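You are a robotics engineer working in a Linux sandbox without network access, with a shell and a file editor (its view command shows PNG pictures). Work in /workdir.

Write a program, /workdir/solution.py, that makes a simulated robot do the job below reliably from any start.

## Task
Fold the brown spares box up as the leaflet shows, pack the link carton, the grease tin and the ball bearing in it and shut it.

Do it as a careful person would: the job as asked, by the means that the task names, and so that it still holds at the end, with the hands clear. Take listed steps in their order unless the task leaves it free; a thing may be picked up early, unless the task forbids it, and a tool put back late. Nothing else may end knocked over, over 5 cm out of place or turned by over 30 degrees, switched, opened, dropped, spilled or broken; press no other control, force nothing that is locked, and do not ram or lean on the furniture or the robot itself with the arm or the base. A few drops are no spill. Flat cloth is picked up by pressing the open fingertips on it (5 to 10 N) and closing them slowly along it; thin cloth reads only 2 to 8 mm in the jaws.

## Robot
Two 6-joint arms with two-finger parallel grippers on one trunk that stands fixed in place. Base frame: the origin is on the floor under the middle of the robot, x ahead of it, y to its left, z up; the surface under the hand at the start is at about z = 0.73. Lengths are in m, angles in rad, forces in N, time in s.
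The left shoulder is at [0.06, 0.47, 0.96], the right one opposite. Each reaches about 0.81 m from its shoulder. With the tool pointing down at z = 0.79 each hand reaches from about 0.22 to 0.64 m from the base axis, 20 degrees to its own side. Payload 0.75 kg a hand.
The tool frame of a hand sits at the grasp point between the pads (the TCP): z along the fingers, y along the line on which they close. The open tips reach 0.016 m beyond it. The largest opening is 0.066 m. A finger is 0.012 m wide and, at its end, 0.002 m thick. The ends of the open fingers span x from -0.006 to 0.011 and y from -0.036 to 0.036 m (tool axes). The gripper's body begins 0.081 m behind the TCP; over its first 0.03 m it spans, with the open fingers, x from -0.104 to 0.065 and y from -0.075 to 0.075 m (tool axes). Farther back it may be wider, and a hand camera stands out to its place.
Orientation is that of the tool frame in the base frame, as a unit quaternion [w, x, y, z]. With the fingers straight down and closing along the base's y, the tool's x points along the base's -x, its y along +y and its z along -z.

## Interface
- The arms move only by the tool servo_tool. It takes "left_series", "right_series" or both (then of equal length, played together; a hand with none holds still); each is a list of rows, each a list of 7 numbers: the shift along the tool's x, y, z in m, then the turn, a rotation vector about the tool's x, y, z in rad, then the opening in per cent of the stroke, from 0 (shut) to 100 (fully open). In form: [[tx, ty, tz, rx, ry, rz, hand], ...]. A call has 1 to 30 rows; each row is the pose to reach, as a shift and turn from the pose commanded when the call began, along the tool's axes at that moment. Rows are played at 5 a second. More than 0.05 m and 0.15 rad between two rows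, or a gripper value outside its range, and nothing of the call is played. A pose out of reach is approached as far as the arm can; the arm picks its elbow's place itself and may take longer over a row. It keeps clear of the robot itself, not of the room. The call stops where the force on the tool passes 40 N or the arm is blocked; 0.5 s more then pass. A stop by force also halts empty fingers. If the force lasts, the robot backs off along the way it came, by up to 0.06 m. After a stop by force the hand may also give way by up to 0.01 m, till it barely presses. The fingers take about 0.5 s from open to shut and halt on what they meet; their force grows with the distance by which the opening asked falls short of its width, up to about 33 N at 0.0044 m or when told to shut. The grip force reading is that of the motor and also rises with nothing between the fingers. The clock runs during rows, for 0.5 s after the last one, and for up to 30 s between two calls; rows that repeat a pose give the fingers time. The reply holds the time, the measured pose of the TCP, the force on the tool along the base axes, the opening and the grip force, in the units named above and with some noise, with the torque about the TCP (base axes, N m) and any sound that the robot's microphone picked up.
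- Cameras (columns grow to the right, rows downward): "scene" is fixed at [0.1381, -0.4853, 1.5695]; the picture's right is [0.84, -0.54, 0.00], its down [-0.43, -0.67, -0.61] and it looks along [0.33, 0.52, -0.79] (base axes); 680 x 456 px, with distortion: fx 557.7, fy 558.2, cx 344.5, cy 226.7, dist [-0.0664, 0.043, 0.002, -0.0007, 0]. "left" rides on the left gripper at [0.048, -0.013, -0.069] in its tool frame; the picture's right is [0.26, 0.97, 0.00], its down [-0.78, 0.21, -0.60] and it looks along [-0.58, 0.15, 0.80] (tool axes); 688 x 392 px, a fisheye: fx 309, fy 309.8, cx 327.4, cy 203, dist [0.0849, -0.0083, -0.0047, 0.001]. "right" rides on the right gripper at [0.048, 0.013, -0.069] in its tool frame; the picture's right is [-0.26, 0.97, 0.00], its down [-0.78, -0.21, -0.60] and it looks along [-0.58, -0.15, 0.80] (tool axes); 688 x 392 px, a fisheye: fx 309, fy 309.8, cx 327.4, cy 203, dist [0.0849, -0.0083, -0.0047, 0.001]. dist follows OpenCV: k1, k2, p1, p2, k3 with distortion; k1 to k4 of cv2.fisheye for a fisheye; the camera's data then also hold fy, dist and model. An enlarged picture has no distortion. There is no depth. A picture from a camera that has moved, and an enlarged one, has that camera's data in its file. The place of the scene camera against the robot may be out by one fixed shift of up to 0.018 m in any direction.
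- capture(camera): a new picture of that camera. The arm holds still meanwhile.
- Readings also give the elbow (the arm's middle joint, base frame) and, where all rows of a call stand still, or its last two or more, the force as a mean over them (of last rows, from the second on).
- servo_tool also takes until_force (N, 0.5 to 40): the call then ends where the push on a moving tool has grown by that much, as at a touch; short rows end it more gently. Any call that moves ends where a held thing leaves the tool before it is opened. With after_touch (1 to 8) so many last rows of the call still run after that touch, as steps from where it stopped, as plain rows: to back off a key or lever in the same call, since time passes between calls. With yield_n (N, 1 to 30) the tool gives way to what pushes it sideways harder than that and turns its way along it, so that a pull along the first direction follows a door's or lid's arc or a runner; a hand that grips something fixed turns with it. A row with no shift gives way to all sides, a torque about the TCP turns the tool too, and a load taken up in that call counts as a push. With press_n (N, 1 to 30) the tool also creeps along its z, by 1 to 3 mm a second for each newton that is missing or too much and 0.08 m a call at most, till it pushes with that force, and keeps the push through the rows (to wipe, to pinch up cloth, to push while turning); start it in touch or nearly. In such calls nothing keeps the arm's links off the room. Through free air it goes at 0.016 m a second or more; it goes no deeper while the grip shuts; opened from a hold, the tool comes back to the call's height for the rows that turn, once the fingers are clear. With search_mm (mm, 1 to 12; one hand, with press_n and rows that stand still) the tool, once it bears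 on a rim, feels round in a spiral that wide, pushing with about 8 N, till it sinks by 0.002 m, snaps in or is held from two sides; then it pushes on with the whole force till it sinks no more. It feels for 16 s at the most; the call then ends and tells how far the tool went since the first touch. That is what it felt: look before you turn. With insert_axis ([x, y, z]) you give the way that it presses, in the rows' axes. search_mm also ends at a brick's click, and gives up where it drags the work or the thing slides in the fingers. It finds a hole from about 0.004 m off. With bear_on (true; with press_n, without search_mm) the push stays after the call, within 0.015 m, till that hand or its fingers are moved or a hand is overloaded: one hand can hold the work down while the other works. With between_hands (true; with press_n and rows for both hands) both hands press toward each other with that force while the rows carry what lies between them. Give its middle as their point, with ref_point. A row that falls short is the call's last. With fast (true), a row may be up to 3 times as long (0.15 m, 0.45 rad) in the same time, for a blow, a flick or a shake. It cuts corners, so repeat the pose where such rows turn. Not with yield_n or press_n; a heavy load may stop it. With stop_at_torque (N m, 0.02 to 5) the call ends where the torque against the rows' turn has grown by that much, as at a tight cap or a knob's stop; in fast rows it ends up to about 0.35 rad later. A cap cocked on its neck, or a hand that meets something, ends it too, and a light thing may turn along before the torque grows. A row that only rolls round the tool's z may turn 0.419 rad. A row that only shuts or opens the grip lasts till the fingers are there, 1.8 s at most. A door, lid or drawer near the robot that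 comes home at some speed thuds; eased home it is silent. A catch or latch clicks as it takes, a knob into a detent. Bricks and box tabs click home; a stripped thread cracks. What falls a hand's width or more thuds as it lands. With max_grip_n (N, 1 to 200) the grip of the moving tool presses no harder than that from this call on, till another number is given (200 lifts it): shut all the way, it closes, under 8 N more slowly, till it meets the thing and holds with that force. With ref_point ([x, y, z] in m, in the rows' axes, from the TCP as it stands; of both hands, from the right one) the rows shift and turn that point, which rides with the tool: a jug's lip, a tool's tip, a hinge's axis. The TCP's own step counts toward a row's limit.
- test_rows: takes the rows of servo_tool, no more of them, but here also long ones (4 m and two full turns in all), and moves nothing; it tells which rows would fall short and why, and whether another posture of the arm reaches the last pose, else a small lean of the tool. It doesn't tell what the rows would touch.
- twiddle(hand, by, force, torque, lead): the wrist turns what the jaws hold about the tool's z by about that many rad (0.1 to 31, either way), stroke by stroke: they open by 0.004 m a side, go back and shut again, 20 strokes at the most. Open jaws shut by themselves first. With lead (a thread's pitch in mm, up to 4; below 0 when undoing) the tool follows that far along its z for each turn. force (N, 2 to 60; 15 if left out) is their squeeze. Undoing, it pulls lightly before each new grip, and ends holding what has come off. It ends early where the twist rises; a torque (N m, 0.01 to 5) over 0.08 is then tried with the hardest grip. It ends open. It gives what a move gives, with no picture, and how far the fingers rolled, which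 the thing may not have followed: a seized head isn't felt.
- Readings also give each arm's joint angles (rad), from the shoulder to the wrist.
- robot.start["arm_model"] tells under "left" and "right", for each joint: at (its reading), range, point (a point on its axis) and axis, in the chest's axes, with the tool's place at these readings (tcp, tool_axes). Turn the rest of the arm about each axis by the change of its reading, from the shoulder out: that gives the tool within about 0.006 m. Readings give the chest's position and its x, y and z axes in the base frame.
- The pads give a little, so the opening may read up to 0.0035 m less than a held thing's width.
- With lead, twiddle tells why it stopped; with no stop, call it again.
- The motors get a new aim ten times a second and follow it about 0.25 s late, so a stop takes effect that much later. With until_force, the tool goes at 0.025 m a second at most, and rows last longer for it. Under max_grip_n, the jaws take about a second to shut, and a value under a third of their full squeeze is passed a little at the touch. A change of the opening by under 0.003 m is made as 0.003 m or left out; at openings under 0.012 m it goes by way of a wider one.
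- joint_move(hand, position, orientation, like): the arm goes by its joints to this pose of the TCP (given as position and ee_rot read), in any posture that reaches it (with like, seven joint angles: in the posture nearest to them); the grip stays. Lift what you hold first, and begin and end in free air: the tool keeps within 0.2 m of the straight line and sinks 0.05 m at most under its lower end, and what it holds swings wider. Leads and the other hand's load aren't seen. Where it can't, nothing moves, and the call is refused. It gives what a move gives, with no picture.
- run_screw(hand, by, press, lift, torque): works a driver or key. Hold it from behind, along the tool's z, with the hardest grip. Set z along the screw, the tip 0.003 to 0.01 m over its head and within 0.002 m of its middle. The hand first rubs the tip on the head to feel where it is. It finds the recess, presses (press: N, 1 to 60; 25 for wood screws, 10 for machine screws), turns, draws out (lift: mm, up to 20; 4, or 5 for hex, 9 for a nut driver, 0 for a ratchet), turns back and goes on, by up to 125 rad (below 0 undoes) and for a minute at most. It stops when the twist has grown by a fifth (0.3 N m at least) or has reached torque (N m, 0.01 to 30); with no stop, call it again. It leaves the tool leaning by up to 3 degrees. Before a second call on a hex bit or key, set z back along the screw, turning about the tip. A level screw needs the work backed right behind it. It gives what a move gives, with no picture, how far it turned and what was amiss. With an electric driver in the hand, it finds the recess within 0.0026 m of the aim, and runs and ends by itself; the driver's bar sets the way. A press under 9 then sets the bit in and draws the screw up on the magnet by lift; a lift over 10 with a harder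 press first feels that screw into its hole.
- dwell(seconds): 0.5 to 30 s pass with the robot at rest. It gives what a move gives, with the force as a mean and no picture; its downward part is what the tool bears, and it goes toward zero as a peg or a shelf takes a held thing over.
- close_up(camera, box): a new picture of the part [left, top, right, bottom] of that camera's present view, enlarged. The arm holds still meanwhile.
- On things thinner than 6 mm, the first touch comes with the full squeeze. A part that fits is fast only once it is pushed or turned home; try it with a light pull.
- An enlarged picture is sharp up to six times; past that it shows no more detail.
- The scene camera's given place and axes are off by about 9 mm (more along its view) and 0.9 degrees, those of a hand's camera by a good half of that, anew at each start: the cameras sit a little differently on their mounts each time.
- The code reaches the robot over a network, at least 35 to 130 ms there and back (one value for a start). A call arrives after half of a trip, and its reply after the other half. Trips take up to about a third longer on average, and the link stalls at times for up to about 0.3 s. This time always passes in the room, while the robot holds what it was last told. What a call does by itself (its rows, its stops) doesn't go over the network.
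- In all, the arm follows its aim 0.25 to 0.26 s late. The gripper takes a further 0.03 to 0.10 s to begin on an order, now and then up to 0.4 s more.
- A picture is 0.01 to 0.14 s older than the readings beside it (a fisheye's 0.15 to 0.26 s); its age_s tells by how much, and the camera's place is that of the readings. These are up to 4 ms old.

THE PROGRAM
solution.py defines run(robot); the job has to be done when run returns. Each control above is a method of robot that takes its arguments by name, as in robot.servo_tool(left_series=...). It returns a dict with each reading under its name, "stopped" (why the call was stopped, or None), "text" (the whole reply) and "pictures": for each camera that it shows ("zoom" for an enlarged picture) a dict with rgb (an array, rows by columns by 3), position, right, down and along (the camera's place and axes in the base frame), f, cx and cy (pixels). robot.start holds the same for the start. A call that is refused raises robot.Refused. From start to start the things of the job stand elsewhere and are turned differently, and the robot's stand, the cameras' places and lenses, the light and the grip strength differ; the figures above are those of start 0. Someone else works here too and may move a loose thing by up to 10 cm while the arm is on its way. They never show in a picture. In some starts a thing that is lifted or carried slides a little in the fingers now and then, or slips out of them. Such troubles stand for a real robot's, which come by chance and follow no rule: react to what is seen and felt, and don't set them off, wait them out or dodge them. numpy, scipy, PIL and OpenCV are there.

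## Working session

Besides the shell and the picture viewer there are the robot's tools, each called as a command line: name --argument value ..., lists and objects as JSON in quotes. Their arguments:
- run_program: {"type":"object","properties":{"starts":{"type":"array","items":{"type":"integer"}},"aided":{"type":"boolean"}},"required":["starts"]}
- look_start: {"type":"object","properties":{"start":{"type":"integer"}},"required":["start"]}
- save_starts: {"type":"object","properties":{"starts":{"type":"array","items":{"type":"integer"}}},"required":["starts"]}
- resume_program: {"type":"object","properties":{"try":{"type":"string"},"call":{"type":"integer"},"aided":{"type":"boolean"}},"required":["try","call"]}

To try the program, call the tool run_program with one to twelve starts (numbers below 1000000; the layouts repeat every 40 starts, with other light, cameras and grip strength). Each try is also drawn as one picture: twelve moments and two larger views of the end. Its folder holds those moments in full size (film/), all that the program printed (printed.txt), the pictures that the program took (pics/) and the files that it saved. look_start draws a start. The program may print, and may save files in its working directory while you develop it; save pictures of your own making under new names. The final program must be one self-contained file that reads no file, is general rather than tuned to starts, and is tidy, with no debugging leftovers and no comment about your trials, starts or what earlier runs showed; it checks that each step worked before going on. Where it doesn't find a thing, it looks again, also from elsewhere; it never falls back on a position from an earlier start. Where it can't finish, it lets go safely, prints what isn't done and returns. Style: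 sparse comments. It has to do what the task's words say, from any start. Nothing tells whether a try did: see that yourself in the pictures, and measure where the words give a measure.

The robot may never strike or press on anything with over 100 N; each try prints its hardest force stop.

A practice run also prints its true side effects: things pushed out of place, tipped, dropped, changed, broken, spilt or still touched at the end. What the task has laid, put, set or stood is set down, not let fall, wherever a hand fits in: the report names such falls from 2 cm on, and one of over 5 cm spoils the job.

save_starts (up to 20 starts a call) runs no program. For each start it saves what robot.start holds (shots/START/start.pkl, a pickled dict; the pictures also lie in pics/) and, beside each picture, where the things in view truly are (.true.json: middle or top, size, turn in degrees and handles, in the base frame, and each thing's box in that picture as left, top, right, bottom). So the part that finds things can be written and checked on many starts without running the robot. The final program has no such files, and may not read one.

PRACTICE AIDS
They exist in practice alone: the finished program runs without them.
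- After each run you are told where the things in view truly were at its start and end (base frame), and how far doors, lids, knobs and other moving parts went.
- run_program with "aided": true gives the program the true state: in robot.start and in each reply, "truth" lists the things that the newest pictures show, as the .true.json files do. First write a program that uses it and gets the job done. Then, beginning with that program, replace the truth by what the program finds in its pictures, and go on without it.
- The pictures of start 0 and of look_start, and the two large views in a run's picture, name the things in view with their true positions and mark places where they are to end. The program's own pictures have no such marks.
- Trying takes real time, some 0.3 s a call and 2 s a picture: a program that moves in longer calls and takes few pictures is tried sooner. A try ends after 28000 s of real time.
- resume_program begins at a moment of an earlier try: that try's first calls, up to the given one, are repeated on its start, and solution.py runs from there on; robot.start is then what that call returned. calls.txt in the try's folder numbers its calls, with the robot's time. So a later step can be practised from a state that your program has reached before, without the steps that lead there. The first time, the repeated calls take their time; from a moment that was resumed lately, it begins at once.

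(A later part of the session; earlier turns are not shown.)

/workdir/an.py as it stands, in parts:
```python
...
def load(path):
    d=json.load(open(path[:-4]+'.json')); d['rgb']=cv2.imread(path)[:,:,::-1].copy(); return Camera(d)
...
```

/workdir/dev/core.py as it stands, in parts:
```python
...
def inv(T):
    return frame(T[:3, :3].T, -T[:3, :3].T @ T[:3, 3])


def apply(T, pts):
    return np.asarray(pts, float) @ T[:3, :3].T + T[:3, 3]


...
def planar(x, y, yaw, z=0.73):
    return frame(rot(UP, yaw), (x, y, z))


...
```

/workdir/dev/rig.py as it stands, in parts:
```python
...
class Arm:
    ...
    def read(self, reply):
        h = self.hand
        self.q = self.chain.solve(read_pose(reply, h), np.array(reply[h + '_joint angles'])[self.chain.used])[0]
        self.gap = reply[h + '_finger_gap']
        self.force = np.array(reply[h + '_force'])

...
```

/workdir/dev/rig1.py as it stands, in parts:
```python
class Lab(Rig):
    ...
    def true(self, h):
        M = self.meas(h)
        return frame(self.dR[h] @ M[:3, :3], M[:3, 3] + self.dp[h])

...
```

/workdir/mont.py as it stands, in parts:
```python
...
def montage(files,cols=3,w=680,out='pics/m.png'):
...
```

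```bash
cd /workdir && ls runs/064_start12 runs/064_start12/pics runs/064_start12/film; python3 mont.py 064 : 4 400; cat t4.py; for i in 10 11 12 13 14 15 16 18; do echo "--- e$i"; cat dev/e$i.py; done
```

```text
runs/064_start12:
calls.txt
ck_tucked.pkl
film
film.png
pics
printed.txt
solution.py

runs/064_start12/film:
00_912s.png
01_912s.png
02_961s.png
03_961s.png
04_961s.png
05_961s.png
06_1021s.png
07_1021s.png
08_1021s.png
09_1021s.png
10_1021s.png
11_1021s.png

runs/064_start12/pics:
683_zoom.json
683_zoom.png
685_zoom.json
685_zoom.png
688_zoom.json
688_zoom.png
691_zoom.json
691_zoom.png
693_zoom.json
693_zoom.png
695_zoom.json
695_zoom.png
697_zoom.json
697_zoom.png
700_zoom.json
700_zoom.png
703_zoom.json
703_zoom.png
import json,glob,numpy as np
np.set_printoptions(suppress=True,linewidth=200,precision=3)
out=[]
for s in range(40):
    T={}
    for f in glob.glob(f'shots/{s}/pics/*.true.json'):
        d=json.load(open(f))
        for t in (d if isinstance(d,list) else d.get('things',d.get('truth',[]))): T[t['name']]=t
    b=T['brown spares box']; it=[(n[:1],T[n].get('centre',T[n].get('middle'))) for n in ('link carton','grease tin','ball bearing') if n in T]
    need=-1
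    for n,c in it:
        r=0.042 if n=='l' else 0.026
        dx=abs(c[0]-0.385)-0.08
        if dx<r+0.012: need=max(need,c[1]+np.sqrt(max((r+0.012)**2-max(dx,0)**2,0)))
    print(s,np.round(b['centre'][:2],3),b['yaw'],' '.join(f'{n}({c[0]:.2f},{c[1]:.2f})' for n,c in it),'front free to y',round(need,3),'yc>=',round(need+0.193,3))
--- e10
def run(robot):
    g = Lab(Spy(robot))
    g.box = calibrate(g)
    g.gauge = g.box @ inv(g.true_box())
    print(g.views, (g.gauge[:3, 3] * 1000).round(1))
    for h in HANDS:
        a = g.arms[h]; print(h, 'trim', (a.trim * 1000).round(), 'play', (a.play * 1000).round())
        print(np.array([np.r_[l, e * 1000] for l, e in a.lags]).round().astype(int))
    g.checkpoint('cal')
    rng = np.random.default_rng(1)
    t = np.radians(35)
    for i in range(14):
        d = rng.uniform(-1, 1, 3) * [20, 20, 15] * (1 if i % 2 else 2)
        P = {'right': g.tool(np.r_[0, -130, 70] + d, [0, np.sin(t), -np.cos(t)], [-1, 0, 0]), 'left': g.tool(np.r_[0, 130, 70] + d, [0, -np.sin(t), -np.cos(t)], [1, 0, 0])}
        g.play({h: [(P[h], None, None)] for h in HANDS}, step=0.01 if i else 0.03, free=True)
        print(*[((g.arms[h].pose()[:3, 3] - P[h][:3, 3]) * 1000).round(1) for h in HANDS])
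    for h in HANDS:
        a = g.arms[h]; print(h, 'trim', (a.trim * 1000).round(), 'play', (a.play * 1000).round())
--- e11
def run(robot):
    g = Lab.restore(robot, '/workdir/runs/016_start12/ck_a.pkl')
    t = np.radians(30)
    R = rot([0, 1, 0], -10)
    zl, yl = R @ [0, -np.sin(t), -np.cos(t)], R @ [1, 0, 0]
    P = lambda x, z, gap=0.066: g.tool([x, 10, z], zl, yl, -1, gap)
    z0 = 1.0
    X = g.box[:3, 0]
    S = lambda tag: g.state(tag, 'left', -1, 0.2, (-110, 0, 10))
    g.move('left', P(-136, z0), hold=1)
    g.move('right', g.arms['right'].goal, push=DOWN * 18 - X * 5)
    g.move('left', P(-130, z0), push=X * 10, step=0.003, hold=1); S('edge')
    for up in (2, 4, 6, 8):
        g.move('left', P(-130, z0), push=X * 10 + UP * up, hold=1); S(up)
    for th in (16, 30):
        a = np.radians(th)
        g.move('left', P(-81.5 - 49 * np.cos(a), z0 + 49 * np.sin(a)), push=X * 8 + UP * 4, step=0.004, hold=1); S(th)
--- e12
def run(robot):
    g = Lab.restore(robot, '/workdir/runs/015_start12/ck_cal.pkl')
    X = g.box[:3, 0]
    t = np.radians(50)
    zr, yr = [0, np.sin(t), -np.cos(t)], [-1, 0, 0]
    H = lambda z: g.tool([30, -10, z], zr, yr)
    g.move('right', H(100), free=True); g.touch('right', H(3), 18)
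    print(g.tip('right', 1), g.tip('right', -1), g.arms['right'].force)
    R = rot([0, 1, 0], -12)
    zl, yl = R @ [0, 0, -1], R @ [1, 0, 0]
    P = lambda x, z, gap=0.066: g.tool([x, 30, z], zl, yl, -1, gap)
    g.move('left', P(-135, 100), free=True); g.touch('left', P(-135, 0), 0)
    z0 = g.tip('left', -1)[2]; print(g.tip('left', -1), g.arms['left'].force)
    g.checkpoint('a')
    a = g.arms['left']
    def S(tag):
        g.state(tag, 'left', -1, 0.2, (-110, 20, 10)); print('     ', ((a.q_cmd - a.q) * 1000).round(), a.lean.round(1), (a.chain.jacobian(a.q)[1].T @ np.r_[a.force, g.reply['left_ft_torque']]).round(1))
    g.move('left', P(-135, z0), hold=1)
    g.move('right', g.arms['right'].goal, push=DOWN * 18 - X * 5)
    g.move('left', P(-130, z0), push=X * 8 + DOWN * 2, step=0.003, hold=1); S('edge')
    for up in (2, 4, 6, 8, 10, 13, 16, 20):
        g.move('left', P(-130 + up * 0.3, z0 + up), push=X * 8, hold=1); S(up)
    g.move('left', P(-150, 20)); S('off')
--- e13
def run(robot):
    g = Lab.restore(robot, '/workdir/runs/020_start12/ck_a.pkl')
    a = g.arms['left']
    def P(phi, gap, x=-72, z=3):
        R = rot([0, 1, 0], phi) @ rot([1, 0, 0], -10)
        return g.tool([x, 0, z], R @ [0, 0, -1], R @ [1, 0, 0], 1, gap)
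    def S(tag):
        g.state(tag, 'left', 1, 0.25, (-90, 0, 20)); print('      outer', g.tip('left', -1), 'grip', g.reply['left_grip_force'])
    D = DOWN * 15
    g.move('left', P(-2, 0.06), gap=0, push=D, hold=4, max_grip_n=10); S('shut')
    g.move('left', *[P(phi, gap) for phi, gap in ((20, 0.058), (40, 0.056))], gap=0, push=D, turn=0.07, hold=1); S(40)
    g.move('left', P(40, 0.066), gap=0.066, push=D, hold=2); S('open')
    g.move('left', P(20, 0.066), P(0, 0.066), gap=0.066, push=D); S('back')
    g.checkpoint('b')
    g.move('left', P(0, 0.055), gap=0, push=D, hold=4); S('shut')
    g.move('left', P(0, a.gap), push=D, hold=2); S('shut')
    g.move('left', P(20, a.gap), P(40, a.gap), push=D, turn=0.07, hold=1); S(40)
    g.move('left', P(40, 0.066), gap=0.066, push=D, hold=2); S('open')
    g.move('left', P(20, 0.066), P(0, 0.066), gap=0.066, push=D); S('back')
    g.checkpoint('c')
    g.move('left', P(0, 0.04), gap=0, push=D, hold=4); S('shut')
    g.move('left', P(0, a.gap), push=D, hold=2); S('shut')
    g.checkpoint('d')
--- e14
def run(robot):
    g = Lab.restore(robot, '/workdir/runs/021_start12/ck_c.pkl')
    g.state('start'); g.box = g.true_box()
    t = np.radians(50)
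    zr, yr = [0, np.sin(t), -np.cos(t)], [-1, 0, 0]
    H = lambda z: g.tool([40, -60, z], zr, yr)
    g.move('right', H(100), free=True); g.touch('right', H(3), 15)
    R = rot([0, 1, 0], -10) @ rot([1, 0, 0], -15)
    def P(th, r=44, off=0, gap=0.0):
        a = np.radians(th); n = np.array([-np.sin(a), 0, -np.cos(a)])
        return g.tool(np.array([-81.5 - r * np.cos(a), 30, 1.5 + r * np.sin(a)]) + n * off, R @ [0, 0, -1], R @ [1, 0, 0], -1, gap)
    S = lambda tag: g.state(tag, 'left', -1, 0.3, (-70, 0, 20))
    g.move('left', P(0, 62, -12, 0.066), gap=0.066)
    g.move('left', *[P(th, 48, 0, 0.066) for th in (15, 30, 45, 60, 75, 90)], step=0.01, hold=1); S(90)
    g.move('left', P(90, 90, 0, 0.066)); S('off')
    g.move('left', P(90, 90, 0, 0), gap=0)
    for top, wait in ((90, 10), (120, 0), (150, 0), (175, 0), (175, 10)):
        g.move('left', P(60, 85), P(30, 70), P(30, 50), step=0.02)
        g.move('left', *[P(th, 44, 4) for th in np.linspace(45, top, 7)], step=0.012, hold=1)
        if wait: g.robot.dwell(seconds=wait)
        S(top)
        g.move('left', *[P(th, 44, 4) for th in np.linspace(top, 50, 5)], P(50, 85), step=0.015); S('off')
    g.robot.dwell(seconds=15); S('later')
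    g.checkpoint('a')
--- e15
def run(robot):
    g = Lab.restore(robot, '/workdir/runs/021_start12/ck_c.pkl')
    g.state('start'); g.box = g.true_box()
    t = np.radians(50)
    zr, yr = [0, np.sin(t), -np.cos(t)], [-1, 0, 0]
    H = lambda z: g.tool([40, -60, z], zr, yr)
    g.move('right', H(100), free=True); g.touch('right', H(3), 15)
    R = rot([0, 1, 0], -10) @ rot([1, 0, 0], -15)
    def P(th, r=44, off=0, gap=0.0):
        a = np.radians(th); n = np.array([-np.sin(a), 0, -np.cos(a)])
        return g.tool(np.array([-81.5 - r * np.cos(a), 30, 1.5 + r * np.sin(a)]) + n * off, R @ [0, 0, -1], R @ [1, 0, 0], -1, gap)
    S = lambda tag: g.state(tag, 'left', -1, 0.3, (-70, 0, 20))
    g.move('left', P(0, 62, -12, 0.066), gap=0.066)
    g.move('left', P(0, 62, -12, 0.066), P(20, 85), gap=0.066)
    g.move('left', P(20, 85), P(0, 70, -8), P(10, 44, 2), gap=0)
    lo = 25
    for top, wait in ((135, 0), (135, 0), (135, 0), (135, 0), (135, 30), (135, 30), (135, 0)):
        g.move('left', *[P(th, 44, 4) for th in np.linspace(lo, top, 7)], step=0.014, hold=1)
        if wait: g.robot.dwell(seconds=wait)
        S(f'{top} wait {wait}')
        lo = 40
        g.move('left', *[P(th, 44, 4) for th in np.linspace(top, 35, 6)], step=0.02); S('off')
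--- e16
def run(robot):
    g = Lab.restore(robot, '/workdir/runs/015_start12/ck_cal.pkl')
    g.drag('left', planar(0.39, 0.15, 0)); g.box = planar(0.39, 0.15, 0); g.look('dragged')
    g.pry('left', AY, (0, -136.6), -AY, 53.4, 12); g.look('inner')
    g.pry('left', AX, (-81.5, 0), -AX, 50.1); g.look('near')
    g.pry('left', AX, (81.5, 0), AX, 50.1); g.look('far')
    g.checkpoint('pried')
    for s in (-1, 1):
        g.fold_side(s); g.lift_off('left', 0.06); g.lift_off('right'); g.look('side')
    g.checkpoint('sides')
--- e18
import pickle
def run(robot):
    rig = Rig(robot); rng = np.random.default_rng(1); log = []
    rig.play({h: [(PARK[h], STROKE, None)] for h in HANDS}, step=0.035)
    for h in HANDS: rig.anchor(h)
    for i in range(70):
        paths = {}
        for h, k in zip(HANDS, (1, -1)):
            a = rig.arms[h]
            while True:
                if i % 3 == 0:
                    R = stance(ACROSS[h] if rng.random() < 0.7 else AY, rng.uniform(5, 45), rng.uniform(-15, 15))
                    T = frame(R, [rng.uniform(0.29, 0.47), k * rng.uniform(0.03, 0.3), rng.uniform(0.81, 0.88)])
                    if i % 18 == 15: T = PARK[h]
                else:
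                    T = frame(p=unit(rng.normal(size=3)) * rng.uniform(0.015, 0.04)) @ a.goal
                q, miss = a.chain.solve(T, a.q)
                if miss < 1e-3 and q[4] > 0.4 and q[2] > 0.5 and T[2, 3] > 0.8 and k * T[1, 3] > 0.1 * (i % 6 < 3) + 0.0 and 0.26 < T[0, 3] < 0.48 and abs(q[5]) < 2.6 and k * T[1, 3] > (0.02 if (i // 3) % 2 == (k > 0) else 0.22): break
                if rng.random() < 0.002: T = a.goal; break
            paths[h] = [(T, 0.04, None)]
        try: rig.play(paths, step=0.03 if i % 3 == 0 else 0.01, hold=i % 2)
        except Trouble as e:
            print(i, e)
            for h in HANDS: rig.anchor(h)
            continue
        log.append({h: dict(q=a.q, q_cmd=a.q_cmd, lean=a.lean, f=a.force, i=i, hold=i % 2) for h, a in rig.arms.items()})
        if i in (40, 55):
            for h in HANDS: rig.anchor(h)
    pickle.dump((log, {k: v for k, v in robot.start.items() if k != 'pictures'}), open('lags.pkl', 'wb'))
```

View /workdir/pics/m.png

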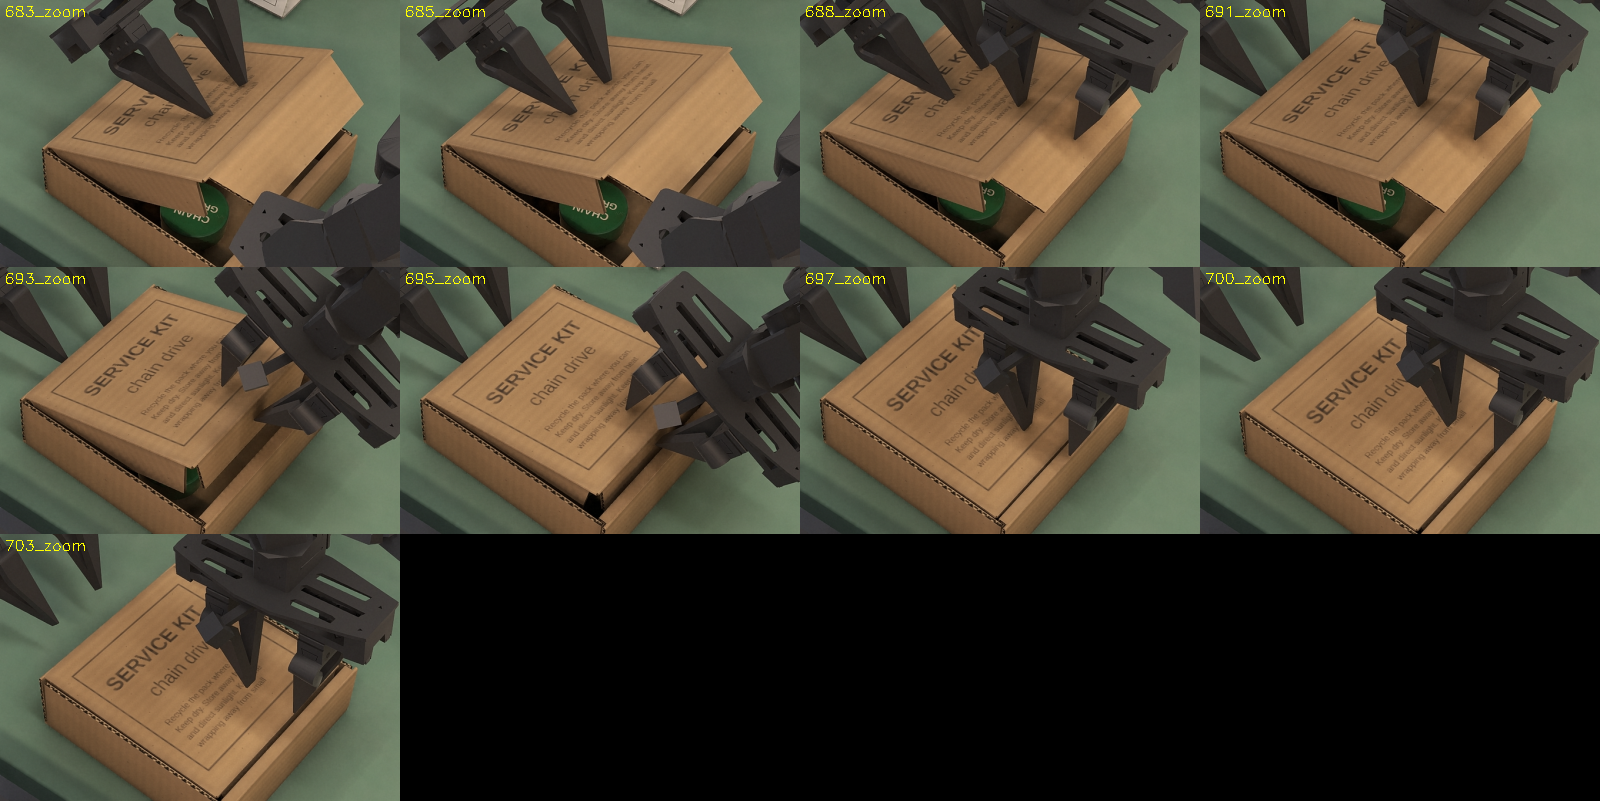

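```bash
cd /workdir && for r in 025 031 040 042 044 045 046 047 048 052 062 063; do echo "=== $r"; awk '/^def run\(robot\)/{p=1} p' runs/${r}_start12/solution.py | awk 'BEGIN{n=0} /^def run/{n++} {print}' | tail -n 26 | grep -v '^$' | awk '/^def run/{buf=""} {buf=buf"\n"$0} END{print buf}'; done
```

```text
=== 025

def run(robot):
    g = Lab.restore(robot, '/workdir/runs/015_start12/ck_cal.pkl')
    g.drag('left', planar(0.39, 0.165, 0)); g.box = planar(0.39, 0.15, 0); g.look('dragged')
    g.checkpoint('dragged')
    g.trace = 'l'
    g.pry('left', AX, (81.5, 0), AX, 50.1); g.look('far')
    g.pry('left', AX, (-81.5, 0), -AX, 50.1); g.look('near')
=== 031

def run(robot):
    g = Lab.restore(robot, '/workdir/runs/030_start12/ck_pried.pkl')
    g.trace = 'l'
    g.pry('left', AX, (81.5, 0), AX, 50.1); g.look('far')
    g.pry('left', AX, (-81.5, 0), -AX, 50.1); g.look('near'); g.park('left')
    g.checkpoint('pried')
=== 040

def run(robot):
    g = Lab.restore(robot, '/workdir/runs/031_start12/ck_pried.pkl')
    for s, top in ((-1, 150), (1, 162)):
        g.fold_side(s, top, 8); g.lift_off('left', 0.06); g.lift_off('right'); g.look('side')
    g.checkpoint('sides')
    g.hold('right', (0, -56), stance(-AX, 43), 15)
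    for n in ('bear-', 'bear+'): g.fold_ear('left', n, 0)
    g.park('left'); g.lift_off('right'); g.look('back ears'); g.park('right')
    g.checkpoint('back')
    g.hold('left', (0, 28), stance(AX, 35), 15)
    for n in ('fear-', 'fear+'): g.fold_ear('right', n, 20)
    g.park('right'); g.lift_off('left'); g.look('front ears'); g.park('left')
    g.checkpoint('ears')
=== 042

def run(robot):
    g = Lab.restore(robot, '/workdir/runs/040_start12/ck_sides.pkl'); g.trace = ''; g.angles['bear+'] = -42
    g.hold('right', (0, -56), stance(-AX, 43), 18)
    for n in ('bear-', 'bear+'): g.fold_ear('left', n)
    g.park('left'); g.lift_off('right'); g.look('back ears'); g.park('right')
    g.checkpoint('back')
    g.hold('left', (0, 28), stance(AX, 38), 18); g.slide(planar(0.385, 0.15, 0)); g.look('slid')
    g.holder = ('left', 18, inv(g.arms['left'].pose()) @ g.box)
    for n in ('fear-', 'fear+'): g.fold_ear('right', n)
    g.park('right'); g.lift_off('left'); g.look('front ears'); g.park('left')
    g.checkpoint('ears')
=== 044

def run(robot):
    g = Lab.restore(robot, '/workdir/runs/043_start12/ck_nudged.pkl'); g.trace = ''; g.mute = ('bear',)
    g.park('left'); g.lift_off('right'); g.look('start'); g.park('right')
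    g.crease_inner(); g.park('right')
    g.move('left', g.arms['left'].goal @ frame(p=[0, 0, -0.04]))
    g.hold('left', (8, 20), stance(AX, 42), 25); g.slide(planar(0.385, 0.095, 0)); g.look('slid', at=(0, -60, 30), size=0.35)
    g.holder = ('left', 25, inv(g.arms['left'].pose()) @ g.box)
    g.lift_front()
    g.look('lifted', at=(0, -60, 30), size=0.35)
    g.checkpoint('lifted')
    g.roll_in()
    g.checkpoint('rolled')
=== 045

def run(robot):
    g = Lab.restore(robot, '/workdir/runs/044_start12/ck_lifted.pkl'); g.trace = ''; g.mute = ('bear',)
    g.roll_in()
    g.checkpoint('rolled')
    g.work('right', [(g.arms['right'].goal, 0.025, None)], hold=2); g.peek('open', 'right', 1, 0.3, (0, -80, 40))
    g.lift_off('right', 0.06); g.park('right'); g.look('end', at=(0, -60, 30), size=0.3)
    g.checkpoint('front')
=== 046

def run(robot):
    g = Lab.restore(robot, '/workdir/runs/045_start12/ck_rolled.pkl'); g.trace = 'r'; g.mute = ('bear', 'side', 'fear')
    g.hand_picture('right'); print(g.reply['right_grip_force'])
    p = g.tip('right', -1)
    for lean, dz in ((1, 0), (5, 0), (10, 0), (15, 0), (8, 0), (0, 0)):
        gap = g.arms['right'].gap
        g.work('right', [(g.at([p[0], -88, p[2] + dz], stance(AY, 25, -lean), -1, gap), 0.0, g.force([0, 0, 0]))], hold=3, turn=0.04)
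        g.peek(f'lean {lean}', 'right', 1, 0.3, (0, -80, 40))
    g.hand_picture('right')
    g.work('right', [(g.arms['right'].goal, 0.025, None)], hold=2); g.peek('open', 'right', 1, 0.3, (0, -80, 40))
    g.checkpoint('front')
=== 047

def run(robot):
    g = Lab.restore(robot, '/workdir/runs/046_start12/ck_front.pkl'); g.trace = 'r'; g.mute = ('bear', 'side', 'fear')
    g.move('right', g.arms['right'].goal @ frame(p=[0, 0, -0.06]))
    g.peek('out', 'right', 1, 0.3, (0, -80, 40))
    for x in (-45, 45):
        R = stance(AY, 25)
        g.press('right', g.at([x, -81, 53], R), 15, 0.0)
        g.peek(f'pressed {x}', 'right', 0, 0.3, (0, -80, 40))
        g.lift_off('right')
        g.peek(f'off', 'right', 0, 0.3, (0, -80, 40))
    g.lift_off('left'); g.park('right', 'left')
    g.mute = (); g.look('parked', size=0.6)
    g.scene_picture()
    g.checkpoint('front2')
=== 048

def run(robot):
    g = Lab.restore(robot, '/workdir/runs/046_start12/ck_front.pkl'); g.mute = ('bear', 'side', 'fear')
    g.move('right', g.arms['right'].goal @ frame(p=[0, 0, -0.06]))
    for x in (-45, 45):
        g.press('right', g.at([x, -81, 53], stance(AY, 25)), 15, 0.0)
        g.lift_off('right')
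    g.lift_off('left'); g.park('right', 'left')
    g.look('parked', size=0.6); g.see_things()
    g.checkpoint('front2')
    g.trace = 'r'
    for n, goal in ((TIN, (0.31, -0.26)), (BEARING, (0.42, -0.27)), (CARTON, (0.52, -0.26))):
        g.rake(n, np.array(goal))
    g.trace = ''
    g.park('right'); g.see_things('raked')
    g.drag('left', planar(0.375, -0.08, 0), (0, 175), 20); g.park('left'); g.look('dragged', size=0.6)
    for n in THINGS:
        print(n, g.grasp(n), g.arms['right'].gap, g.reply['right_grip_force']); g.hand_picture('right')
        g.put_in(n); g.hand_picture('right')
    g.park('right'); g.look('packed', size=0.6); g.see_things()
    g.checkpoint('packed')
=== 052

def run(robot):
    g = Lab.restore(robot, '/workdir/runs/049_start12/ck_pried2.pkl'); g.mute = ('bear', 'side', 'fear', 'top', 'inne', 'fron')
    see = lambda t, **k: g.look(t, size=0.3, at=(0, 240, 10), **k)
    for name, close, hinge, out, length, tilt in (('wing+', AX, (77, 235), AX, 41.6, 0), ('wing-', AX, (-77, 235), -AX, 41.6, 0)):
        for i in range(3):
            g.pry('left', close, hinge, out, length, tilt)
            see(f'{name}')
            if g.angles[name] > 20: break
    g.park('left')
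    g.checkpoint('pried3')
    for s, n in ((1, 'wing+'), (-1, 'wing-')):
        g.hold('right', (-22 if s > 0 else 34, 173), stance(AX, -22), 20, 0.045)
        g.fold_up(n, 254, stance(AX, 20 if s > 0 else 10, 7 * s), STROKE, 160, 3)
        g.park('left'); g.lift_off('right'); see(n)
    g.checkpoint('wings')
=== 062

        g.park('left'); g.lift_off('right'); see(n); g.trace = ''
    g.checkpoint('wings')
    g.hold('right', (0, 170), stance(AX, -23), 20, 0.045)
    g.fold_up('flap', 0, stance(AY, 0, 20), 0.04, 120, 0)
    g.park('left'); g.lift_off('right'); see('flap')
    g.checkpoint('flap')
    g.grip_front()
    for n in ('bear-', 'bear+'):
        g.pinch_ear(n, 25 if n == "bear-" else 48); g.look(n, size=0.3, at=(0, 80, 30), keep=True)
    g.checkpoint('ears')
    see = lambda t, **k: g.look(t, size=0.45, at=(0, 100, 50), **k)
    g.lift_lid(); see('released', keep=True)
    rise = g.angles['back'] + g.angles['lid']
    first = g.lid_row(max(rise, 16), 0)
    g.travel('left', frame(p=g.force([0, 0.05, 0])) @ first[0], 0.04)
    g.work('left', [first] + [g.lid_row(r) for r in (28, 38, 50, 60, 75, 90, 105, 122)], step=0.015, hold=1); see('122', keep=True)
    g.move('right', g.arms['right'].goal, gap=0.03, hold=1, max_grip_n=200)
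    g.move('right', g.arms['right'].goal @ frame(p=[0, 0, -0.045]))
    g.move('right', frame(p=[0, -0.1, 0]) @ g.arms['right'].goal)
    g.trace = 'lr'
    g.move('left', g.lid_row(138), g.lid_row(152), step=0.01, hold=1); g.look('152', size=0.3, at=(0, 0, 60), keep=True)
    g.checkpoint('over')
    g.tuck()
    g.checkpoint('tucked')
=== 063

    g = Lab.restore(robot, '/workdir/runs/062_start12/ck_flap.pkl'); g.mute = ('side', 'fear', 'top', 'inne', 'fron')
    g.grip_front()
    for n in ('bear-', 'bear+'):
        g.pinch_ear(n, 25 if n == "bear-" else 48); g.look(n, size=0.3, at=(0, 80, 30), keep=True)
    g.checkpoint('ears')
    see = lambda t, **k: g.look(t, size=0.45, at=(0, 100, 50), **k)
    g.lift_lid(); see('released', keep=True)
    rise = g.angles['back'] + g.angles['lid']
    first = g.lid_row(max(rise, 16), 0)
    g.travel('left', frame(p=g.force([0, 0.05, 0])) @ first[0], 0.04)
    g.work('left', [first] + [g.lid_row(r) for r in (28, 38, 50, 60, 75, 90, 105, 122)], step=0.015, hold=1); see('122', keep=True)
    g.move('right', g.arms['right'].goal, gap=0.03, hold=1, max_grip_n=200)
    g.move('right', g.arms['right'].goal @ frame(p=[0, 0, -0.045]))
    g.move('right', frame(p=[0, -0.1, 0]) @ g.arms['right'].goal)
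    g.trace = 'lr'
    g.move('left', g.lid_row(138), g.lid_row(152), step=0.01, hold=1); g.look('152', size=0.3, at=(0, 0, 60))
    g.checkpoint('over')
    if g.angles['lid'] < 50: return
    g.tuck()
    g.checkpoint('tucked')
    g.park('left')
    g.press('right', g.at([0, -55, 55], stance(-AX, 30)), 5, 0.05); g.look('pressed', size=0.3, at=(0, 0, 60), keep=True)
    g.lift_off('right'); g.look('off', size=0.3, at=(0, 0, 60), keep=True)
    g.take(g.robot.dwell(seconds=20)); g.look('later', size=0.3, at=(0, 0, 60), keep=True)
```

```bash
cd /workdir && python3 t4.py; cat shots/3/pics/000_scene.true.json | head -c 3500
```

```text
0 [0.383 0.051] 5.0 l(0.60,-0.18) g(0.43,-0.27) b(0.61,-0.28) front free to y -0.227 yc>= -0.034
1 [0.433 0.145] -10.0 l(0.55,-0.08) g(0.52,-0.21) b(0.39,-0.12) front free to y -0.083 yc>= 0.11
2 [0.466 0.181] 1.0 l(0.61,-0.13) g(0.52,-0.08) b(0.44,-0.13) front free to y -0.092 yc>= 0.101
3 [0.411 0.017] -3.0 l(0.57,-0.26) g(0.49,-0.27) b(0.36,-0.35) front free to y -0.243 yc>= -0.05
4 [0.435 0.046] -6.0 l(0.60,-0.28) g(0.60,-0.18) b(0.39,-0.26) front free to y -0.221 yc>= -0.028
5 [0.408 0.124] -3.0 l(0.62,-0.17) g(0.50,-0.17) b(0.40,-0.19) front free to y -0.152 yc>= 0.041
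6 [0.455 0.147] 5.0 l(0.49,-0.10) g(0.62,-0.15) b(0.46,-0.20) front free to y -0.05 yc>= 0.143
7 [0.455 0.155] 20.0 l(0.49,-0.11) g(0.48,-0.20) b(0.36,-0.12) front free to y -0.067 yc>= 0.126
8 [0.375 0.121] 3.0 l(0.31,-0.23) g(0.40,-0.14) b(0.54,-0.12) front free to y -0.105 yc>= 0.088
9 [0.401 0.205] 9.0 l(0.56,-0.16) g(0.37,-0.09) b(0.34,-0.23) front free to y -0.054 yc>= 0.139
10 [0.413 0.122] 6.0 l(0.64,-0.24) g(0.57,-0.15) b(0.42,-0.26) front free to y -0.223 yc>= -0.03
11 [0.38  0.131] -12.0 l(0.63,-0.18) g(0.33,-0.22) b(0.30,-0.12) front free to y -0.086 yc>= 0.107
12 [0.421 0.032] -1.0 l(0.56,-0.22) g(0.32,-0.22) b(0.46,-0.20) front free to y -0.163 yc>= 0.03
13 [0.457 0.18 ] 6.0 l(0.62,-0.17) g(0.50,-0.09) b(0.36,-0.12) front free to y -0.066 yc>= 0.127
14 [0.444 0.09 ] 4.0 l(0.35,-0.17) g(0.54,-0.22) b(0.43,-0.20) front free to y -0.113 yc>= 0.08
15 [0.462 0.041] 5.0 l(0.39,-0.19) g(0.65,-0.15) b(0.56,-0.17) front free to y -0.139 yc>= 0.054
16 [0.376 0.067] 18.0 l(0.60,-0.12) g(0.32,-0.19) b(0.55,-0.20) front free to y -0.154 yc>= 0.039
17 [0.445 0.188] 2.0 l(0.30,-0.05) g(0.35,-0.17) b(0.47,-0.11) front free to y 0.001 yc>= 0.194
18 [0.366 0.147] -10.0 l(0.45,-0.14) g(0.57,-0.14) b(0.34,-0.09) front free to y -0.053 yc>= 0.14
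19 [0.44  0.049] 1.0 l(0.62,-0.24) g(0.35,-0.24) b(0.29,-0.15) front free to y -0.116 yc>= 0.077
20 [0.39  0.158] -10.0 l(0.45,-0.13) g(0.34,-0.18) b(0.31,-0.09) front free to y -0.055 yc>= 0.138
21 [0.38  0.119] 9.0 l(0.51,-0.21) g(0.30,-0.25) b(0.38,-0.17) front free to y -0.134 yc>= 0.059
22 [0.408 0.07 ] 16.0 l(0.49,-0.24) g(0.46,-0.32) b(0.32,-0.23) front free to y -0.188 yc>= 0.005
23 [0.44  0.118] 8.0 l(0.61,-0.18) g(0.52,-0.16) b(0.37,-0.10) front free to y -0.06 yc>= 0.133
24 [0.399 0.113] 14.0 l(0.56,-0.16) g(0.32,-0.18) b(0.41,-0.17) front free to y -0.129 yc>= 0.064
25 [0.387 0.058] 17.0 l(0.51,-0.16) g(0.31,-0.20) b(0.65,-0.13) front free to y -0.124 yc>= 0.069
26 [0.444 0.188] -12.0 l(0.49,-0.18) g(0.52,-0.09) b(0.40,-0.12) front free to y -0.08 yc>= 0.113
27 [0.401 0.061] 14.0 l(0.58,-0.22) g(0.48,-0.18) b(0.65,-0.12) front free to y -0.144 yc>= 0.049
28 [0.411 0.033] 19.0 l(0.64,-0.16) g(0.44,-0.23) b(0.34,-0.24) front free to y -0.191 yc>= 0.002
29 [0.369 0.122] -13.0 l(0.43,-0.16) g(0.46,-0.25) b(0.34,-0.22) front free to y -0.108 yc>= 0.085
30 [0.388 0.107] 22.0 l(0.45,-0.15) g(0.30,-0.19) b(0.33,-0.11) front free to y -0.072 yc>= 0.121
31 [0.384 0.169] 15.0 l(0.63,-0.09) g(0.44,-0.09) b(0.36,-0.10) front free to y -0.053 yc>= 0.14
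32 [0.401 0.13 ] 22.0 l(0.47,-0.20) g(0.38,-0.21) b(0.29,-0.17) front free to y -0.141 yc>= 0.052
33 [0.409 0.002] 20.0 l(0.62,-0.30) g(0.46,-0.30) b(0.29,-0.25) front free to y -0.211 yc>= -0.018
34 [0.432 0.127] -3.0 l(0.65,-0.19) g(0.32,-0.11) b(0.44,-0.23) front free to y -0.076 yc>= 0.117
35 [0.445 0.13 ] -7.0 l(0.56,-0.19) g(0.46,-0.26) b(0.37,-0.24) front free to y -0.206 yc>= -0.013
36 [0.42  0.016] 22.0 l(0.52,-0.21) g(0.53,-0.31) b(0.42,-0.23) front free to y -0.194 yc>= -0.001
37 [0.378 0.018] 10.0 l(0.57,-0.20) g(0.33,-0.24) b(0.42,-0.20) front free to y -0.166 yc>= 0.027
38 [0.39  0.077] -17.0 l(0.62,-0.21) g(0.54,-0.17) b(0.39,-0.17) front free to y -0.131 yc>= 0.062
39 [0.47 0.18] 11.0 l(0.48,-0.10) g(0.43,-0.20) b(0.34,-0.10) front free to y -0.053 yc>= 0.14
{"time_s": 0.0, "things": [{"name": "brown spares box", "centre": [0.411, 0.017, 0.731], "size": [0.163, 0.173, 0.003], "yaw": -3.0, "tilt": 0, "foot_top_z": [0.73, 0.733], "box": [296, 234, 350, 296]}, {"name": "link carton", "centre": [0.573, -0.264, 0.739], "size": [0.072, 0.042, 0.018], "yaw": 94.0, "tilt": 0, "foot_top_z": [0.73, 0.748], "box": [319, 179, 342, 199]}, {"name": "brown spares box inside", "top": [0.411, 0.019, 0.733], "size": [0.136, 0.136], "yaw": -3.0}, {"name": "grease tin", "centre": [0.489, -0.272, 0.739], "size": [0.052, 0.052, 0.018], "yaw": 1.0, "tilt": 0, "foot_top_z": [0.73, 0.748], "box": [344, 192, 359, 206]}, {"name": "ball bearing", "centre": [0.364, -0.347, 0.739], "size": [0.047, 0.047, 0.018], "yaw": 149.0, "tilt": 0, "foot_top_z": [0.73, 0.748], "box": [387, 197, 401, 211]}, {"name": "brown spares box back wall", "centre": [0.417, 0.129, 0.731], "moves": "turns", "axis": [1.0, -0.05, 0.0], "pivot": [0.416, 0.103, 0.731], "now": -0.0, "shut_open": [90.0, 0.0], "box":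 [287, 285, 309, 307]}, {"name": "brown spares box left side", "centre": [0.304, 0.023, 0.731], "moves": "turns", "axis": [0.05, 1.0, 0.0], "pivot": [0.33, 0.021, 0.731], "now": -0.0, "shut_open": [90.0, 0.0], "box": [309, 263, 360, 305]}, {"name": "brown spares box left back ear", "centre": [0.311, 0.134, 0.731], "handles": [[0.322, 0.155, 0.731]], "moves": "turns", "axis": [1.0, -0.05, 0.0], "pivot": [0.308, 0.106, 0.731], "now": 0.0, "shut_open": [90.0, 0.0], "box": [296, 296, 321, 315]}, {"name": "brown spares box right side", "centre": [0.517, 0.011, 0.731], "moves": "turns", "axis": [-0.05, -1.0, 0.0], "pivot": [0.492, 0.013, 0.731], "now": -0.0, "shut_open": [90.0, 0.0], "box": [290, 227, 311, 245]}, {"name": "brown spares box right back ear", "centre": [0.523, 0.122, 0.731], "handles": [[0.52, 0.144, 0.731]], "moves": "turns", "axis": [1.0, -0.05, 0.0], "pivot": [0.523, 0.094, 0.731], "now": 0.0, "shut_open": [90.0, 0.0]}, {"name": "box leaflet", "centre": [0.656, 0.04, 0.873], "size": [0.42, 0.145, 0.287], "yaw": -89.0, "tilt": 0, "foot_top_z": [0.73, 1.017], "box": [172, 123, 308, 282]}, {"name": "brown spares box front wall", "centre": [0.405, -0.095, 0.731], "moves": "turns", "axis": [-1.0, 0.05, 0.0], "pivot": [0.406, -0.07, 0.731], "now": -0.0, "shut_open": [90.0, 0.0], "box": [312, 226, 360, 262]}, {"name": "brown spares box inner wall", "centre": [0.402, -0.151, 0.731], "handles": [[0.401, -0.167, 0.731]], "moves": "turns", "axis": [-1.0, 0.05, 0.0], "pivot": [0.403, -0.126, 0.731], "now": 0.0, "shut_open": [90.0, 0.0], "box": [325, 218, 370, 251]}, {"name": "brown spares box lid", "centre": [0.423, 0.235, 0.731], "moves": "turns", "axis": [1.0, -0.05, 0.0], "pivot": [0.418, 0.153, 0.731], "now": 0.0, "shut_open": [90.0, 0.0], "box": [217, 281, 295, 342]},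 {"name": "brown spares box wall top", "centre": [0.403, -0.123, 0.731], "moves": "turns", "axis": [-1.0, 0.05, 0.0], "pivot": [0.404, -0.119, 0.731], "now": -0.0, "shut_open": [90.0, 0.0], "box": [324, 225, 361, 252]}, {"name": "brown spares box left front ear", "centre": [0.298, -0.09, 0.731], "handles": [[0.307, -0.113, 0.731]], "moves": "turns", "axis": [-1.0, 0.05, 0.0], "pivot": [0.299, -0.06, 0.731], "now": -0.0, "shut_open": [90.0, 0.0], "box": [350, 252, 370, 271]}]}
```

```bash
cd /workdir && tail -n 16 runs/043_start12/solution.py; cat runs/043_start12/printed.txt | head -30; cat runs/042_start12/printed.txt | head -20;  cat runs/040_start12/printed.txt | head; tail -n 22 runs/049_start12/solution.py; df -h /workdir | tail -1; du -sh runs; python3 - <<'E'
import json,glob,numpy as np
for s in range(40):
    d=json.load(open(f'shots/{s}/pics/000_scene.json')); print(s,np.round(d['position'],2),round(d['f']),end=' | ')
E
```

```text
         'front wall': 'front', 'wall top': 'top', 'inner wall': 'inner', 'back wall': 'back', 'lid': 'lid', 'lid flap': 'flap', 'left lid wing': 'wing-', 'right lid wing': 'wing+'}


def run(robot):
    g = Lab.restore(robot, '/workdir/runs/042_start12/ck_ears.pkl'); g.trace = ''; g.mute = ('bear', 'inne', 'top')
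    g.hold('right', (0, -56), stance(-AX, 43), 18)
    for s, n in ((-1, 'side-'), (1, 'side+')):
        R = stance(AX, 25, 2 * s)
        row = lambda a, f: (g.against(n, {n: a}, (s * 120, 20), R, s, 0.04), 0.04, g.force([-s * f, 0, 0]))
        g.travel('left', row(62, 0)[0], 0.04)
        for a, f in ((90, 1), (92, 5)):
            g.work('left', [row(a, f)], step=0.008, hold=3); g.peek(f'push {a} {f}', 'left', s)
            g.work('left', [row(62, 0)], step=0.008, hold=1); g.peek('off')
    g.checkpoint('nudged')


push 90 1 tip [-81.5  21.7  38.2] F [-2.9  1.2  2. ] gap 40 | fear+=65 fear-=70 side+=78 side-=92 ??? | off [ 1. -1.] 0 
off  | fear+=65 fear-=70 side+=78 side-=92 ??? | off [ 1. -1.] -1 
push 92 5 tip [-81.   21.   37.4] F [-7.2  2.2 -2.3] gap 40 | fear+=65 fear-=70 side+=78 side-=92 ??? | off [ 1. -1.] -1 
off  | fear+=65 fear-=70 side+=78 side-=92 ??? | off [ 1. -1.] -1 
push 90 1 tip [82.9 21.9 27.8] F [ 7.1 -2.  -3.4] gap 40 | fear+=65 fear-=70 side+=92 side-=92 ??? | off [-0. -1.] -1 
off  | fear+=65 fear-=70 side+=92 side-=92 ???? | off [-0. -1.] 0 
push 92 5 tip [79.9 20.8 25.9] F [ 8.6 -1.7 -4.1] gap 40 | fear+=65 fear-=70 side+=92 side-=92 ??? | off [-2. -1.] 1 
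off  | fear+=65 fear-=70 side+=92 side-=92 ???? | off [-2. -1.] 2 
checkpoint nudged call 214
top tip [-42.2  60.   20.9] F [0.4 1.8 0.1] gap 0 | bear+=-42 bear-=128 fear+=-42 fear-=-34 inner=11 side+=94 side-=82 top=4 ??? | off [0. 2.] 0 
top tip [52.7 56.7 21.8] F [-3.4  2.5  1.6] gap 0 | bear+=142 bear-=66 fear+=-42 fear-=-34 inner=11 side+=86 side-=82 top=4 ??? | off [0. 2.] 0 
back ears  | bear+=73 bear-=66 fear+=-42 fear-=-34 inner=11 side+=86 side-=82 top=4 ???? | off [-0.  1.] 1 
checkpoint back call 168
slid  | bear+=73 bear-=66 fear+=-42 fear-=-34 inner=11 side+=86 side-=82 top=4 ??? | off [ 3. -2.] 0 
top tip [-59.3 -54.9  23.9] F [-1.4 -4.2  1.4] gap 0 | bear-=66 fear+=-42 fear-=137 inner=11 side+=86 side-=74 top=4 ??? | off [-1.  1.] -1 
top tip [ 55.3 -62.2  20.6] F [-3.7 -4.1  1.6] gap 0 | bear+=72 bear-=66 fear+=129 fear-=70 inner=11 side+=78 side-=75 top=4 ??? | off [-0. -0.] 1 
front ears  | bear+=72 bear-=66 fear+=65 fear-=70 inner=11 side+=78 side-=75 top=4 ??? | off [-0.  0.] 1 
checkpoint ears call 190
   125l -70.6,17.4,39.0 / -5.4,17.0,47.9 g65.9/1 F-8,2,2 d-2,-3,-1 r0.3,-0.1,0.2
   126l -48.8,18.0,22.6 / 16.6,18.6,31.1 g65.9/2 F-13,4,20 d-1,-2,-0 r0.4,-0.3,-0.7
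top tip [-48.7  18.4  22.6] F [-12.6   3.5  19.5] gap 66 | bear-=-36 fear-=-36 inner=11 side+=26 side-=150 top=4 ??? | off [-1. -0.] 0 
waited tip [-46.7  18.3  18.9] F [-8.2 -2.4  6.4] gap 66 | bear-=-63 fear-=-63 inner=11 side+=26 side-=156 top=4 ??? | off [-1. -0.] -1 
   130l -99.0,19.8,34.2 / -34.0,20.1,42.7 g65.5/0 F3,-2,-1 d-0,-0,-4 r0.4,0.4,-0.4
   131l -98.8,19.2,90.3 / -33.9,18.9,98.9 g65.5/0 F-0,1,-2 d-0,-1,-4 r0.5,0.2,-0.2
side  | bear-=-34 fear-=-34 inner=11 side+=26 side-=92 top=4 ??? | off [0. 0.] 0 
   139l 6.3,24.7,39.0 / 71.5,25.5,29.1 g65.9/2 F10,-2,-4 d3,5,-10 r0.3,0.5,-0.9
   140l -8.8,23.1,28.4 / 56.5,24.1,21.1 g65.7/1 F7,0,24 d12,3,5 r-1.8,-0.5,-0.2
top tip [55.3 25.  21.1] F [ 7.1  0.4 24.2] gap 66 | bear+=-28 bear-=-34 fear+=-28 fear-=-34 inner=11 side+=147 side-=92 top=4 ??? | off [1. 2.] 1 
    def peek(self, *a, **k): self.look(*a, keep=True, **k)
NAMES = {'left side': 'side-', 'right side': 'side+', 'left front ear': 'fear-', 'right front ear': 'fear+', 'left back ear': 'bear-', 'right back ear': 'bear+',
         'front wall': 'front', 'wall top': 'top', 'inner wall': 'inner', 'back wall': 'back', 'lid': 'lid', 'lid flap': 'flap', 'left lid wing': 'wing-', 'right lid wing': 'wing+'}


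def run(robot):
    g = Lab.restore(robot, '/workdir/runs/048_start12/ck_packed.pkl'); g.mute = ('bear', 'side', 'fear', 'top', 'inne', 'fron')
    see = lambda t, **k: g.look(t, size=0.3, at=(0, 240, 10), **k)
    g.drag('left', planar(0.385, -0.115, 0), (0, 175), 15); see('dragged')
    for name, close, hinge, out, length, tilt in (('wing+', AX, (77, 235), AX, 41.6, 15), ('wing-', AX, (-77, 235), -AX, 41.6, 0), ('flap', AY, (0, 300), AY, 40, 0)):
        for i in range(3):
            ok = g.pry('left', close, hinge, out, length, tilt)
            see(f'{name} {ok}')
            if g.angles[name] > 20: break
    g.checkpoint('pried2')
    for s, n in ((1, 'wing+'), (-1, 'wing-')):
        g.hold('right', (-22 if s > 0 else 34, 173), stance(AX, -22), 20, 0.045)
        g.fold_up(n, 254, stance(AX, 20 if s > 0 else 10, 7 * s), STROKE, 160, 3)
        g.lift_off('left', 0.05); g.lift_off('right'); see(n)
    g.checkpoint('wings')


/dev/vda        252G  2.2G   79G   3% /
674M	runs
0 [ 0.14 -0.49  1.57] 558 | 1 [-0.25 -0.64  2.16] 567 | 2 [0.03 0.81 1.31] 567 | 3 [-0.36  0.78  2.1 ] 567 | 4 [0.03 0.71 1.35] 541 | 5 [0.08 0.78 1.37] 455 | 6 [ 0.05 -0.56  1.79] 567 | 7 [-0.11 -0.36  1.39] 567 | 8 [-0.   -0.37  1.53] 454 | 9 [-0.12 -0.42  1.38] 562 | 10 [ 0.06 -0.36  1.58] 481 | 11 [0.14 0.85 1.39] 467 | 12 [-0.08 -0.39  1.42] 567 | 13 [0.15 0.91 1.36] 459 | 14 [ 0.06 -0.39  1.54] 512 | 15 [0.03 0.69 1.31] 490 | 16 [-0.01 -0.41  1.48] 567 | 17 [0.16 0.76 1.46] 507 | 18 [0.16 0.75 1.49] 502 | 19 [-0.18 -0.49  1.4 ] 567 | 20 [0.14 0.82 1.34] 496 | 21 [-0.25  0.65  1.77] 567 | 22 [0.19 0.79 1.32] 432 | 23 [0.21 0.75 1.51] 421 | 24 [0.21 0.74 1.47] 402 | 25 [0.03 0.73 1.34] 441 | 26 [0.08 0.9  1.8 ] 567 | 27 [0.18 0.7  1.4 ] 397 | 28 [0.22 0.7  1.43] 430 | 29 [-0.15 -0.43  1.39]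 567 | 30 [0.23 0.74 1.44] 396 | 31 [-0.04 -0.53  1.8 ] 567 | 32 [-0.1  -0.49  1.39] 567 | 33 [-0.03 -0.45  1.58] 567 | 34 [0.08 0.76 1.36] 447 | 35 [0.01 0.68 1.42] 487 | 36 [ 0.17 -0.44  1.6 ] 540 | 37 [ 0.07 -0.39  1.55] 567 | 38 [-0.05 -0.69  1.66] 567 | 39 [-0.08 -0.27  1.49] 554 | 
```

```bash
cd /workdir
python3 - <<'E'
import json,glob,numpy as np,collections
np.set_printoptions(suppress=True,linewidth=200,precision=1)
exec(open('dev/core.py').read())
# pivots of the parts in the flat blank's frame
data=[]
for s in range(40):
    T={}
    for f in glob.glob(f'shots/{s}/pics/*.true.json'):
        for t in json.load(open(f))['things']: T[t['name']]=t
    data.append(T)
P=collections.defaultdict(list)
for T in data:
    b=T['brown spares box']; B=planar(*b['centre'][:2],b['yaw'])
    for n,t in T.items():
        if 'pivot' in t and n.startswith('brown'): P[n[17:]].append(np.r_[apply(inv(B),t['pivot'])[:2],apply(inv(B),t['centre'])[:2]]*1000)
for n,v in P.items(): print(n,len(v),np.mean(v,0),np.std(v,0))
for s,T in enumerate(data):
    l=T.get('box leaflet'); 
    print(s,l and (l['centre'][:2],l['yaw']),[n for n in T if not n.startswith('brown') and n not in ('box leaflet','link carton','grease tin','ball bearing')],end=' | ')
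E
```

```text
inner wall 37 [   0.1 -143.3    0.1 -168.1] [0.8 0.4 0.9 0.3]
left side 40 [ -81.4    0.1 -106.6   -0.1] [0.4 0.6 0.5 0.6]
wall top 37 [   0.1 -136.6    0.  -140.2] [0.7 0.4 0.8 0.4]
left front ear 34 [-107.2  -83.2 -106.4 -112.5] [0.6 0.6 0.6 0.6]
left back ear 40 [-107.2   83.2 -106.5  111.2] [0.6 0.6 0.6 0.6]
front wall 38 [   0.2  -86.6    0.  -111.7] [0.6 0.3 0.7 0.4]
back wall 39 [  0.   86.6   0.1 111.9] [0.5 0.4 0.6 0.4]
right front ear 19 [ 107.5  -83.   106.6 -112.4] [0.5 0.6 0.6 0.6]
right side 34 [ 81.6   0.  106.7  -0. ] [0.4 0.5 0.4 0.7]
right back ear 25 [107.3  83.3 106.5 111.3] [0.5 0.6 0.5 0.5]
lid 20 [  0.2 136.7   0.2 218.3] [0.5 0.4 0.8 0.3]
left lid wing 22 [-76.7 218.4 -96.1 221.7] [0.7 0.4 0.6 0.6]
right lid wing 4 [ 76.8 218.3  96.6 221.7] [0.7 0.4 0.8 0.5]
0 None ['wheel fork'] | 1 None [] | 2 None [] | 3 ([0.656, 0.04], -89.0) [] | 4 ([0.657, 0.095], -90.0) ['wheel fork'] | 5 None [] | 6 None ['wheel fork'] | 7 None ['wheel fork'] | 8 None [] | 9 ([0.649, 0.143], -93.0) ['wheel fork'] | 10 None ['wheel fork'] | 11 None ['wheel fork'] | 12 None ['wheel fork'] | 13 None [] | 14 None ['wheel fork'] | 15 None [] | 16 ([0.659, 0.18], -90.0) [] | 17 ([0.649, 0.153], -89.0) [] | 18 None ['wheel fork'] | 19 ([0.651, 0.069], -91.0) ['wheel fork'] | 20 ([0.659, 0.18], -90.0) [] | 21 None [] | 22 None [] | 23 None [] | 24 None [] | 25 None ['wheel fork'] | 26 None ['wheel fork'] | 27 ([0.648, 0.16], -88.0) ['wheel fork'] | 28 None ['wheel fork'] | 29 None ['wheel fork'] | 30 None [] | 31 ([0.658, 0.182], -91.0) [] | 32 None ['wheel fork'] | 33 None ['wheel fork'] | 34 ([0.648, 0.157], -87.0) ['wheel fork'] | 35 None ['wheel fork'] | 36 None [] | 37 None ['wheel fork'] | 38 None ['wheel fork'] | 39 None ['wheel fork'] | 
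```

```bash
cd /workdir && python3 - <<'E'
import json,glob,numpy as np
for s in (0,4,6,12,25,39):
    T={}
    for f in glob.glob(f'shots/{s}/pics/*.true.json'):
        for t in json.load(open(f))['things']: T[t['name']]=t
    print(s,T['wheel fork'])
import cv2,sys
sys.path.insert(0,'.')
from mont import montage
montage([f'shots/{s}/pics/000_scene.png' for s in (1,2,4,11,24,30)],3,560)
E
```

```text
0 {'name': 'wheel fork', 'centre': [0.274, -0.487, 0.751], 'size': [0.036, 0.092, 0.043], 'yaw': -92.0, 'tilt': 0, 'foot_top_z': [0.73, 0.773], 'box': [-27, -3, -12, 22]}
4 {'name': 'wheel fork', 'centre': [0.404, -0.489, 0.751], 'size': [0.036, 0.092, 0.043], 'yaw': -88.0, 'tilt': 0, 'foot_top_z': [0.73, 0.773], 'box': [-44, 13, 14, 102]}
6 {'name': 'wheel fork', 'centre': [0.324, -0.387, 0.751], 'size': [0.036, 0.092, 0.043], 'yaw': -92.0, 'tilt': 0, 'foot_top_z': [0.73, 0.773], 'box': [-37, 12, -12, 58]}
12 {'name': 'wheel fork', 'centre': [0.404, -0.509, 0.751], 'size': [0.036, 0.092, 0.043], 'yaw': -93.0, 'tilt': 0, 'foot_top_z': [0.73, 0.773], 'box': [-42, 52, -31, 82]}
25 {'name': 'wheel fork', 'centre': [0.404, -0.389, 0.751], 'size': [0.036, 0.092, 0.043], 'yaw': -88.0, 'tilt': 0, 'foot_top_z': [0.73, 0.773], 'box': [-39, -18, 29, 84]}
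39 {'name': 'wheel fork', 'centre': [0.454, -0.389, 0.751], 'size': [0.036, 0.092, 0.043], 'yaw': -88.0, 'tilt': 0, 'foot_top_z': [0.73, 0.773], 'box': [-46, 66, -27, 104]}
```

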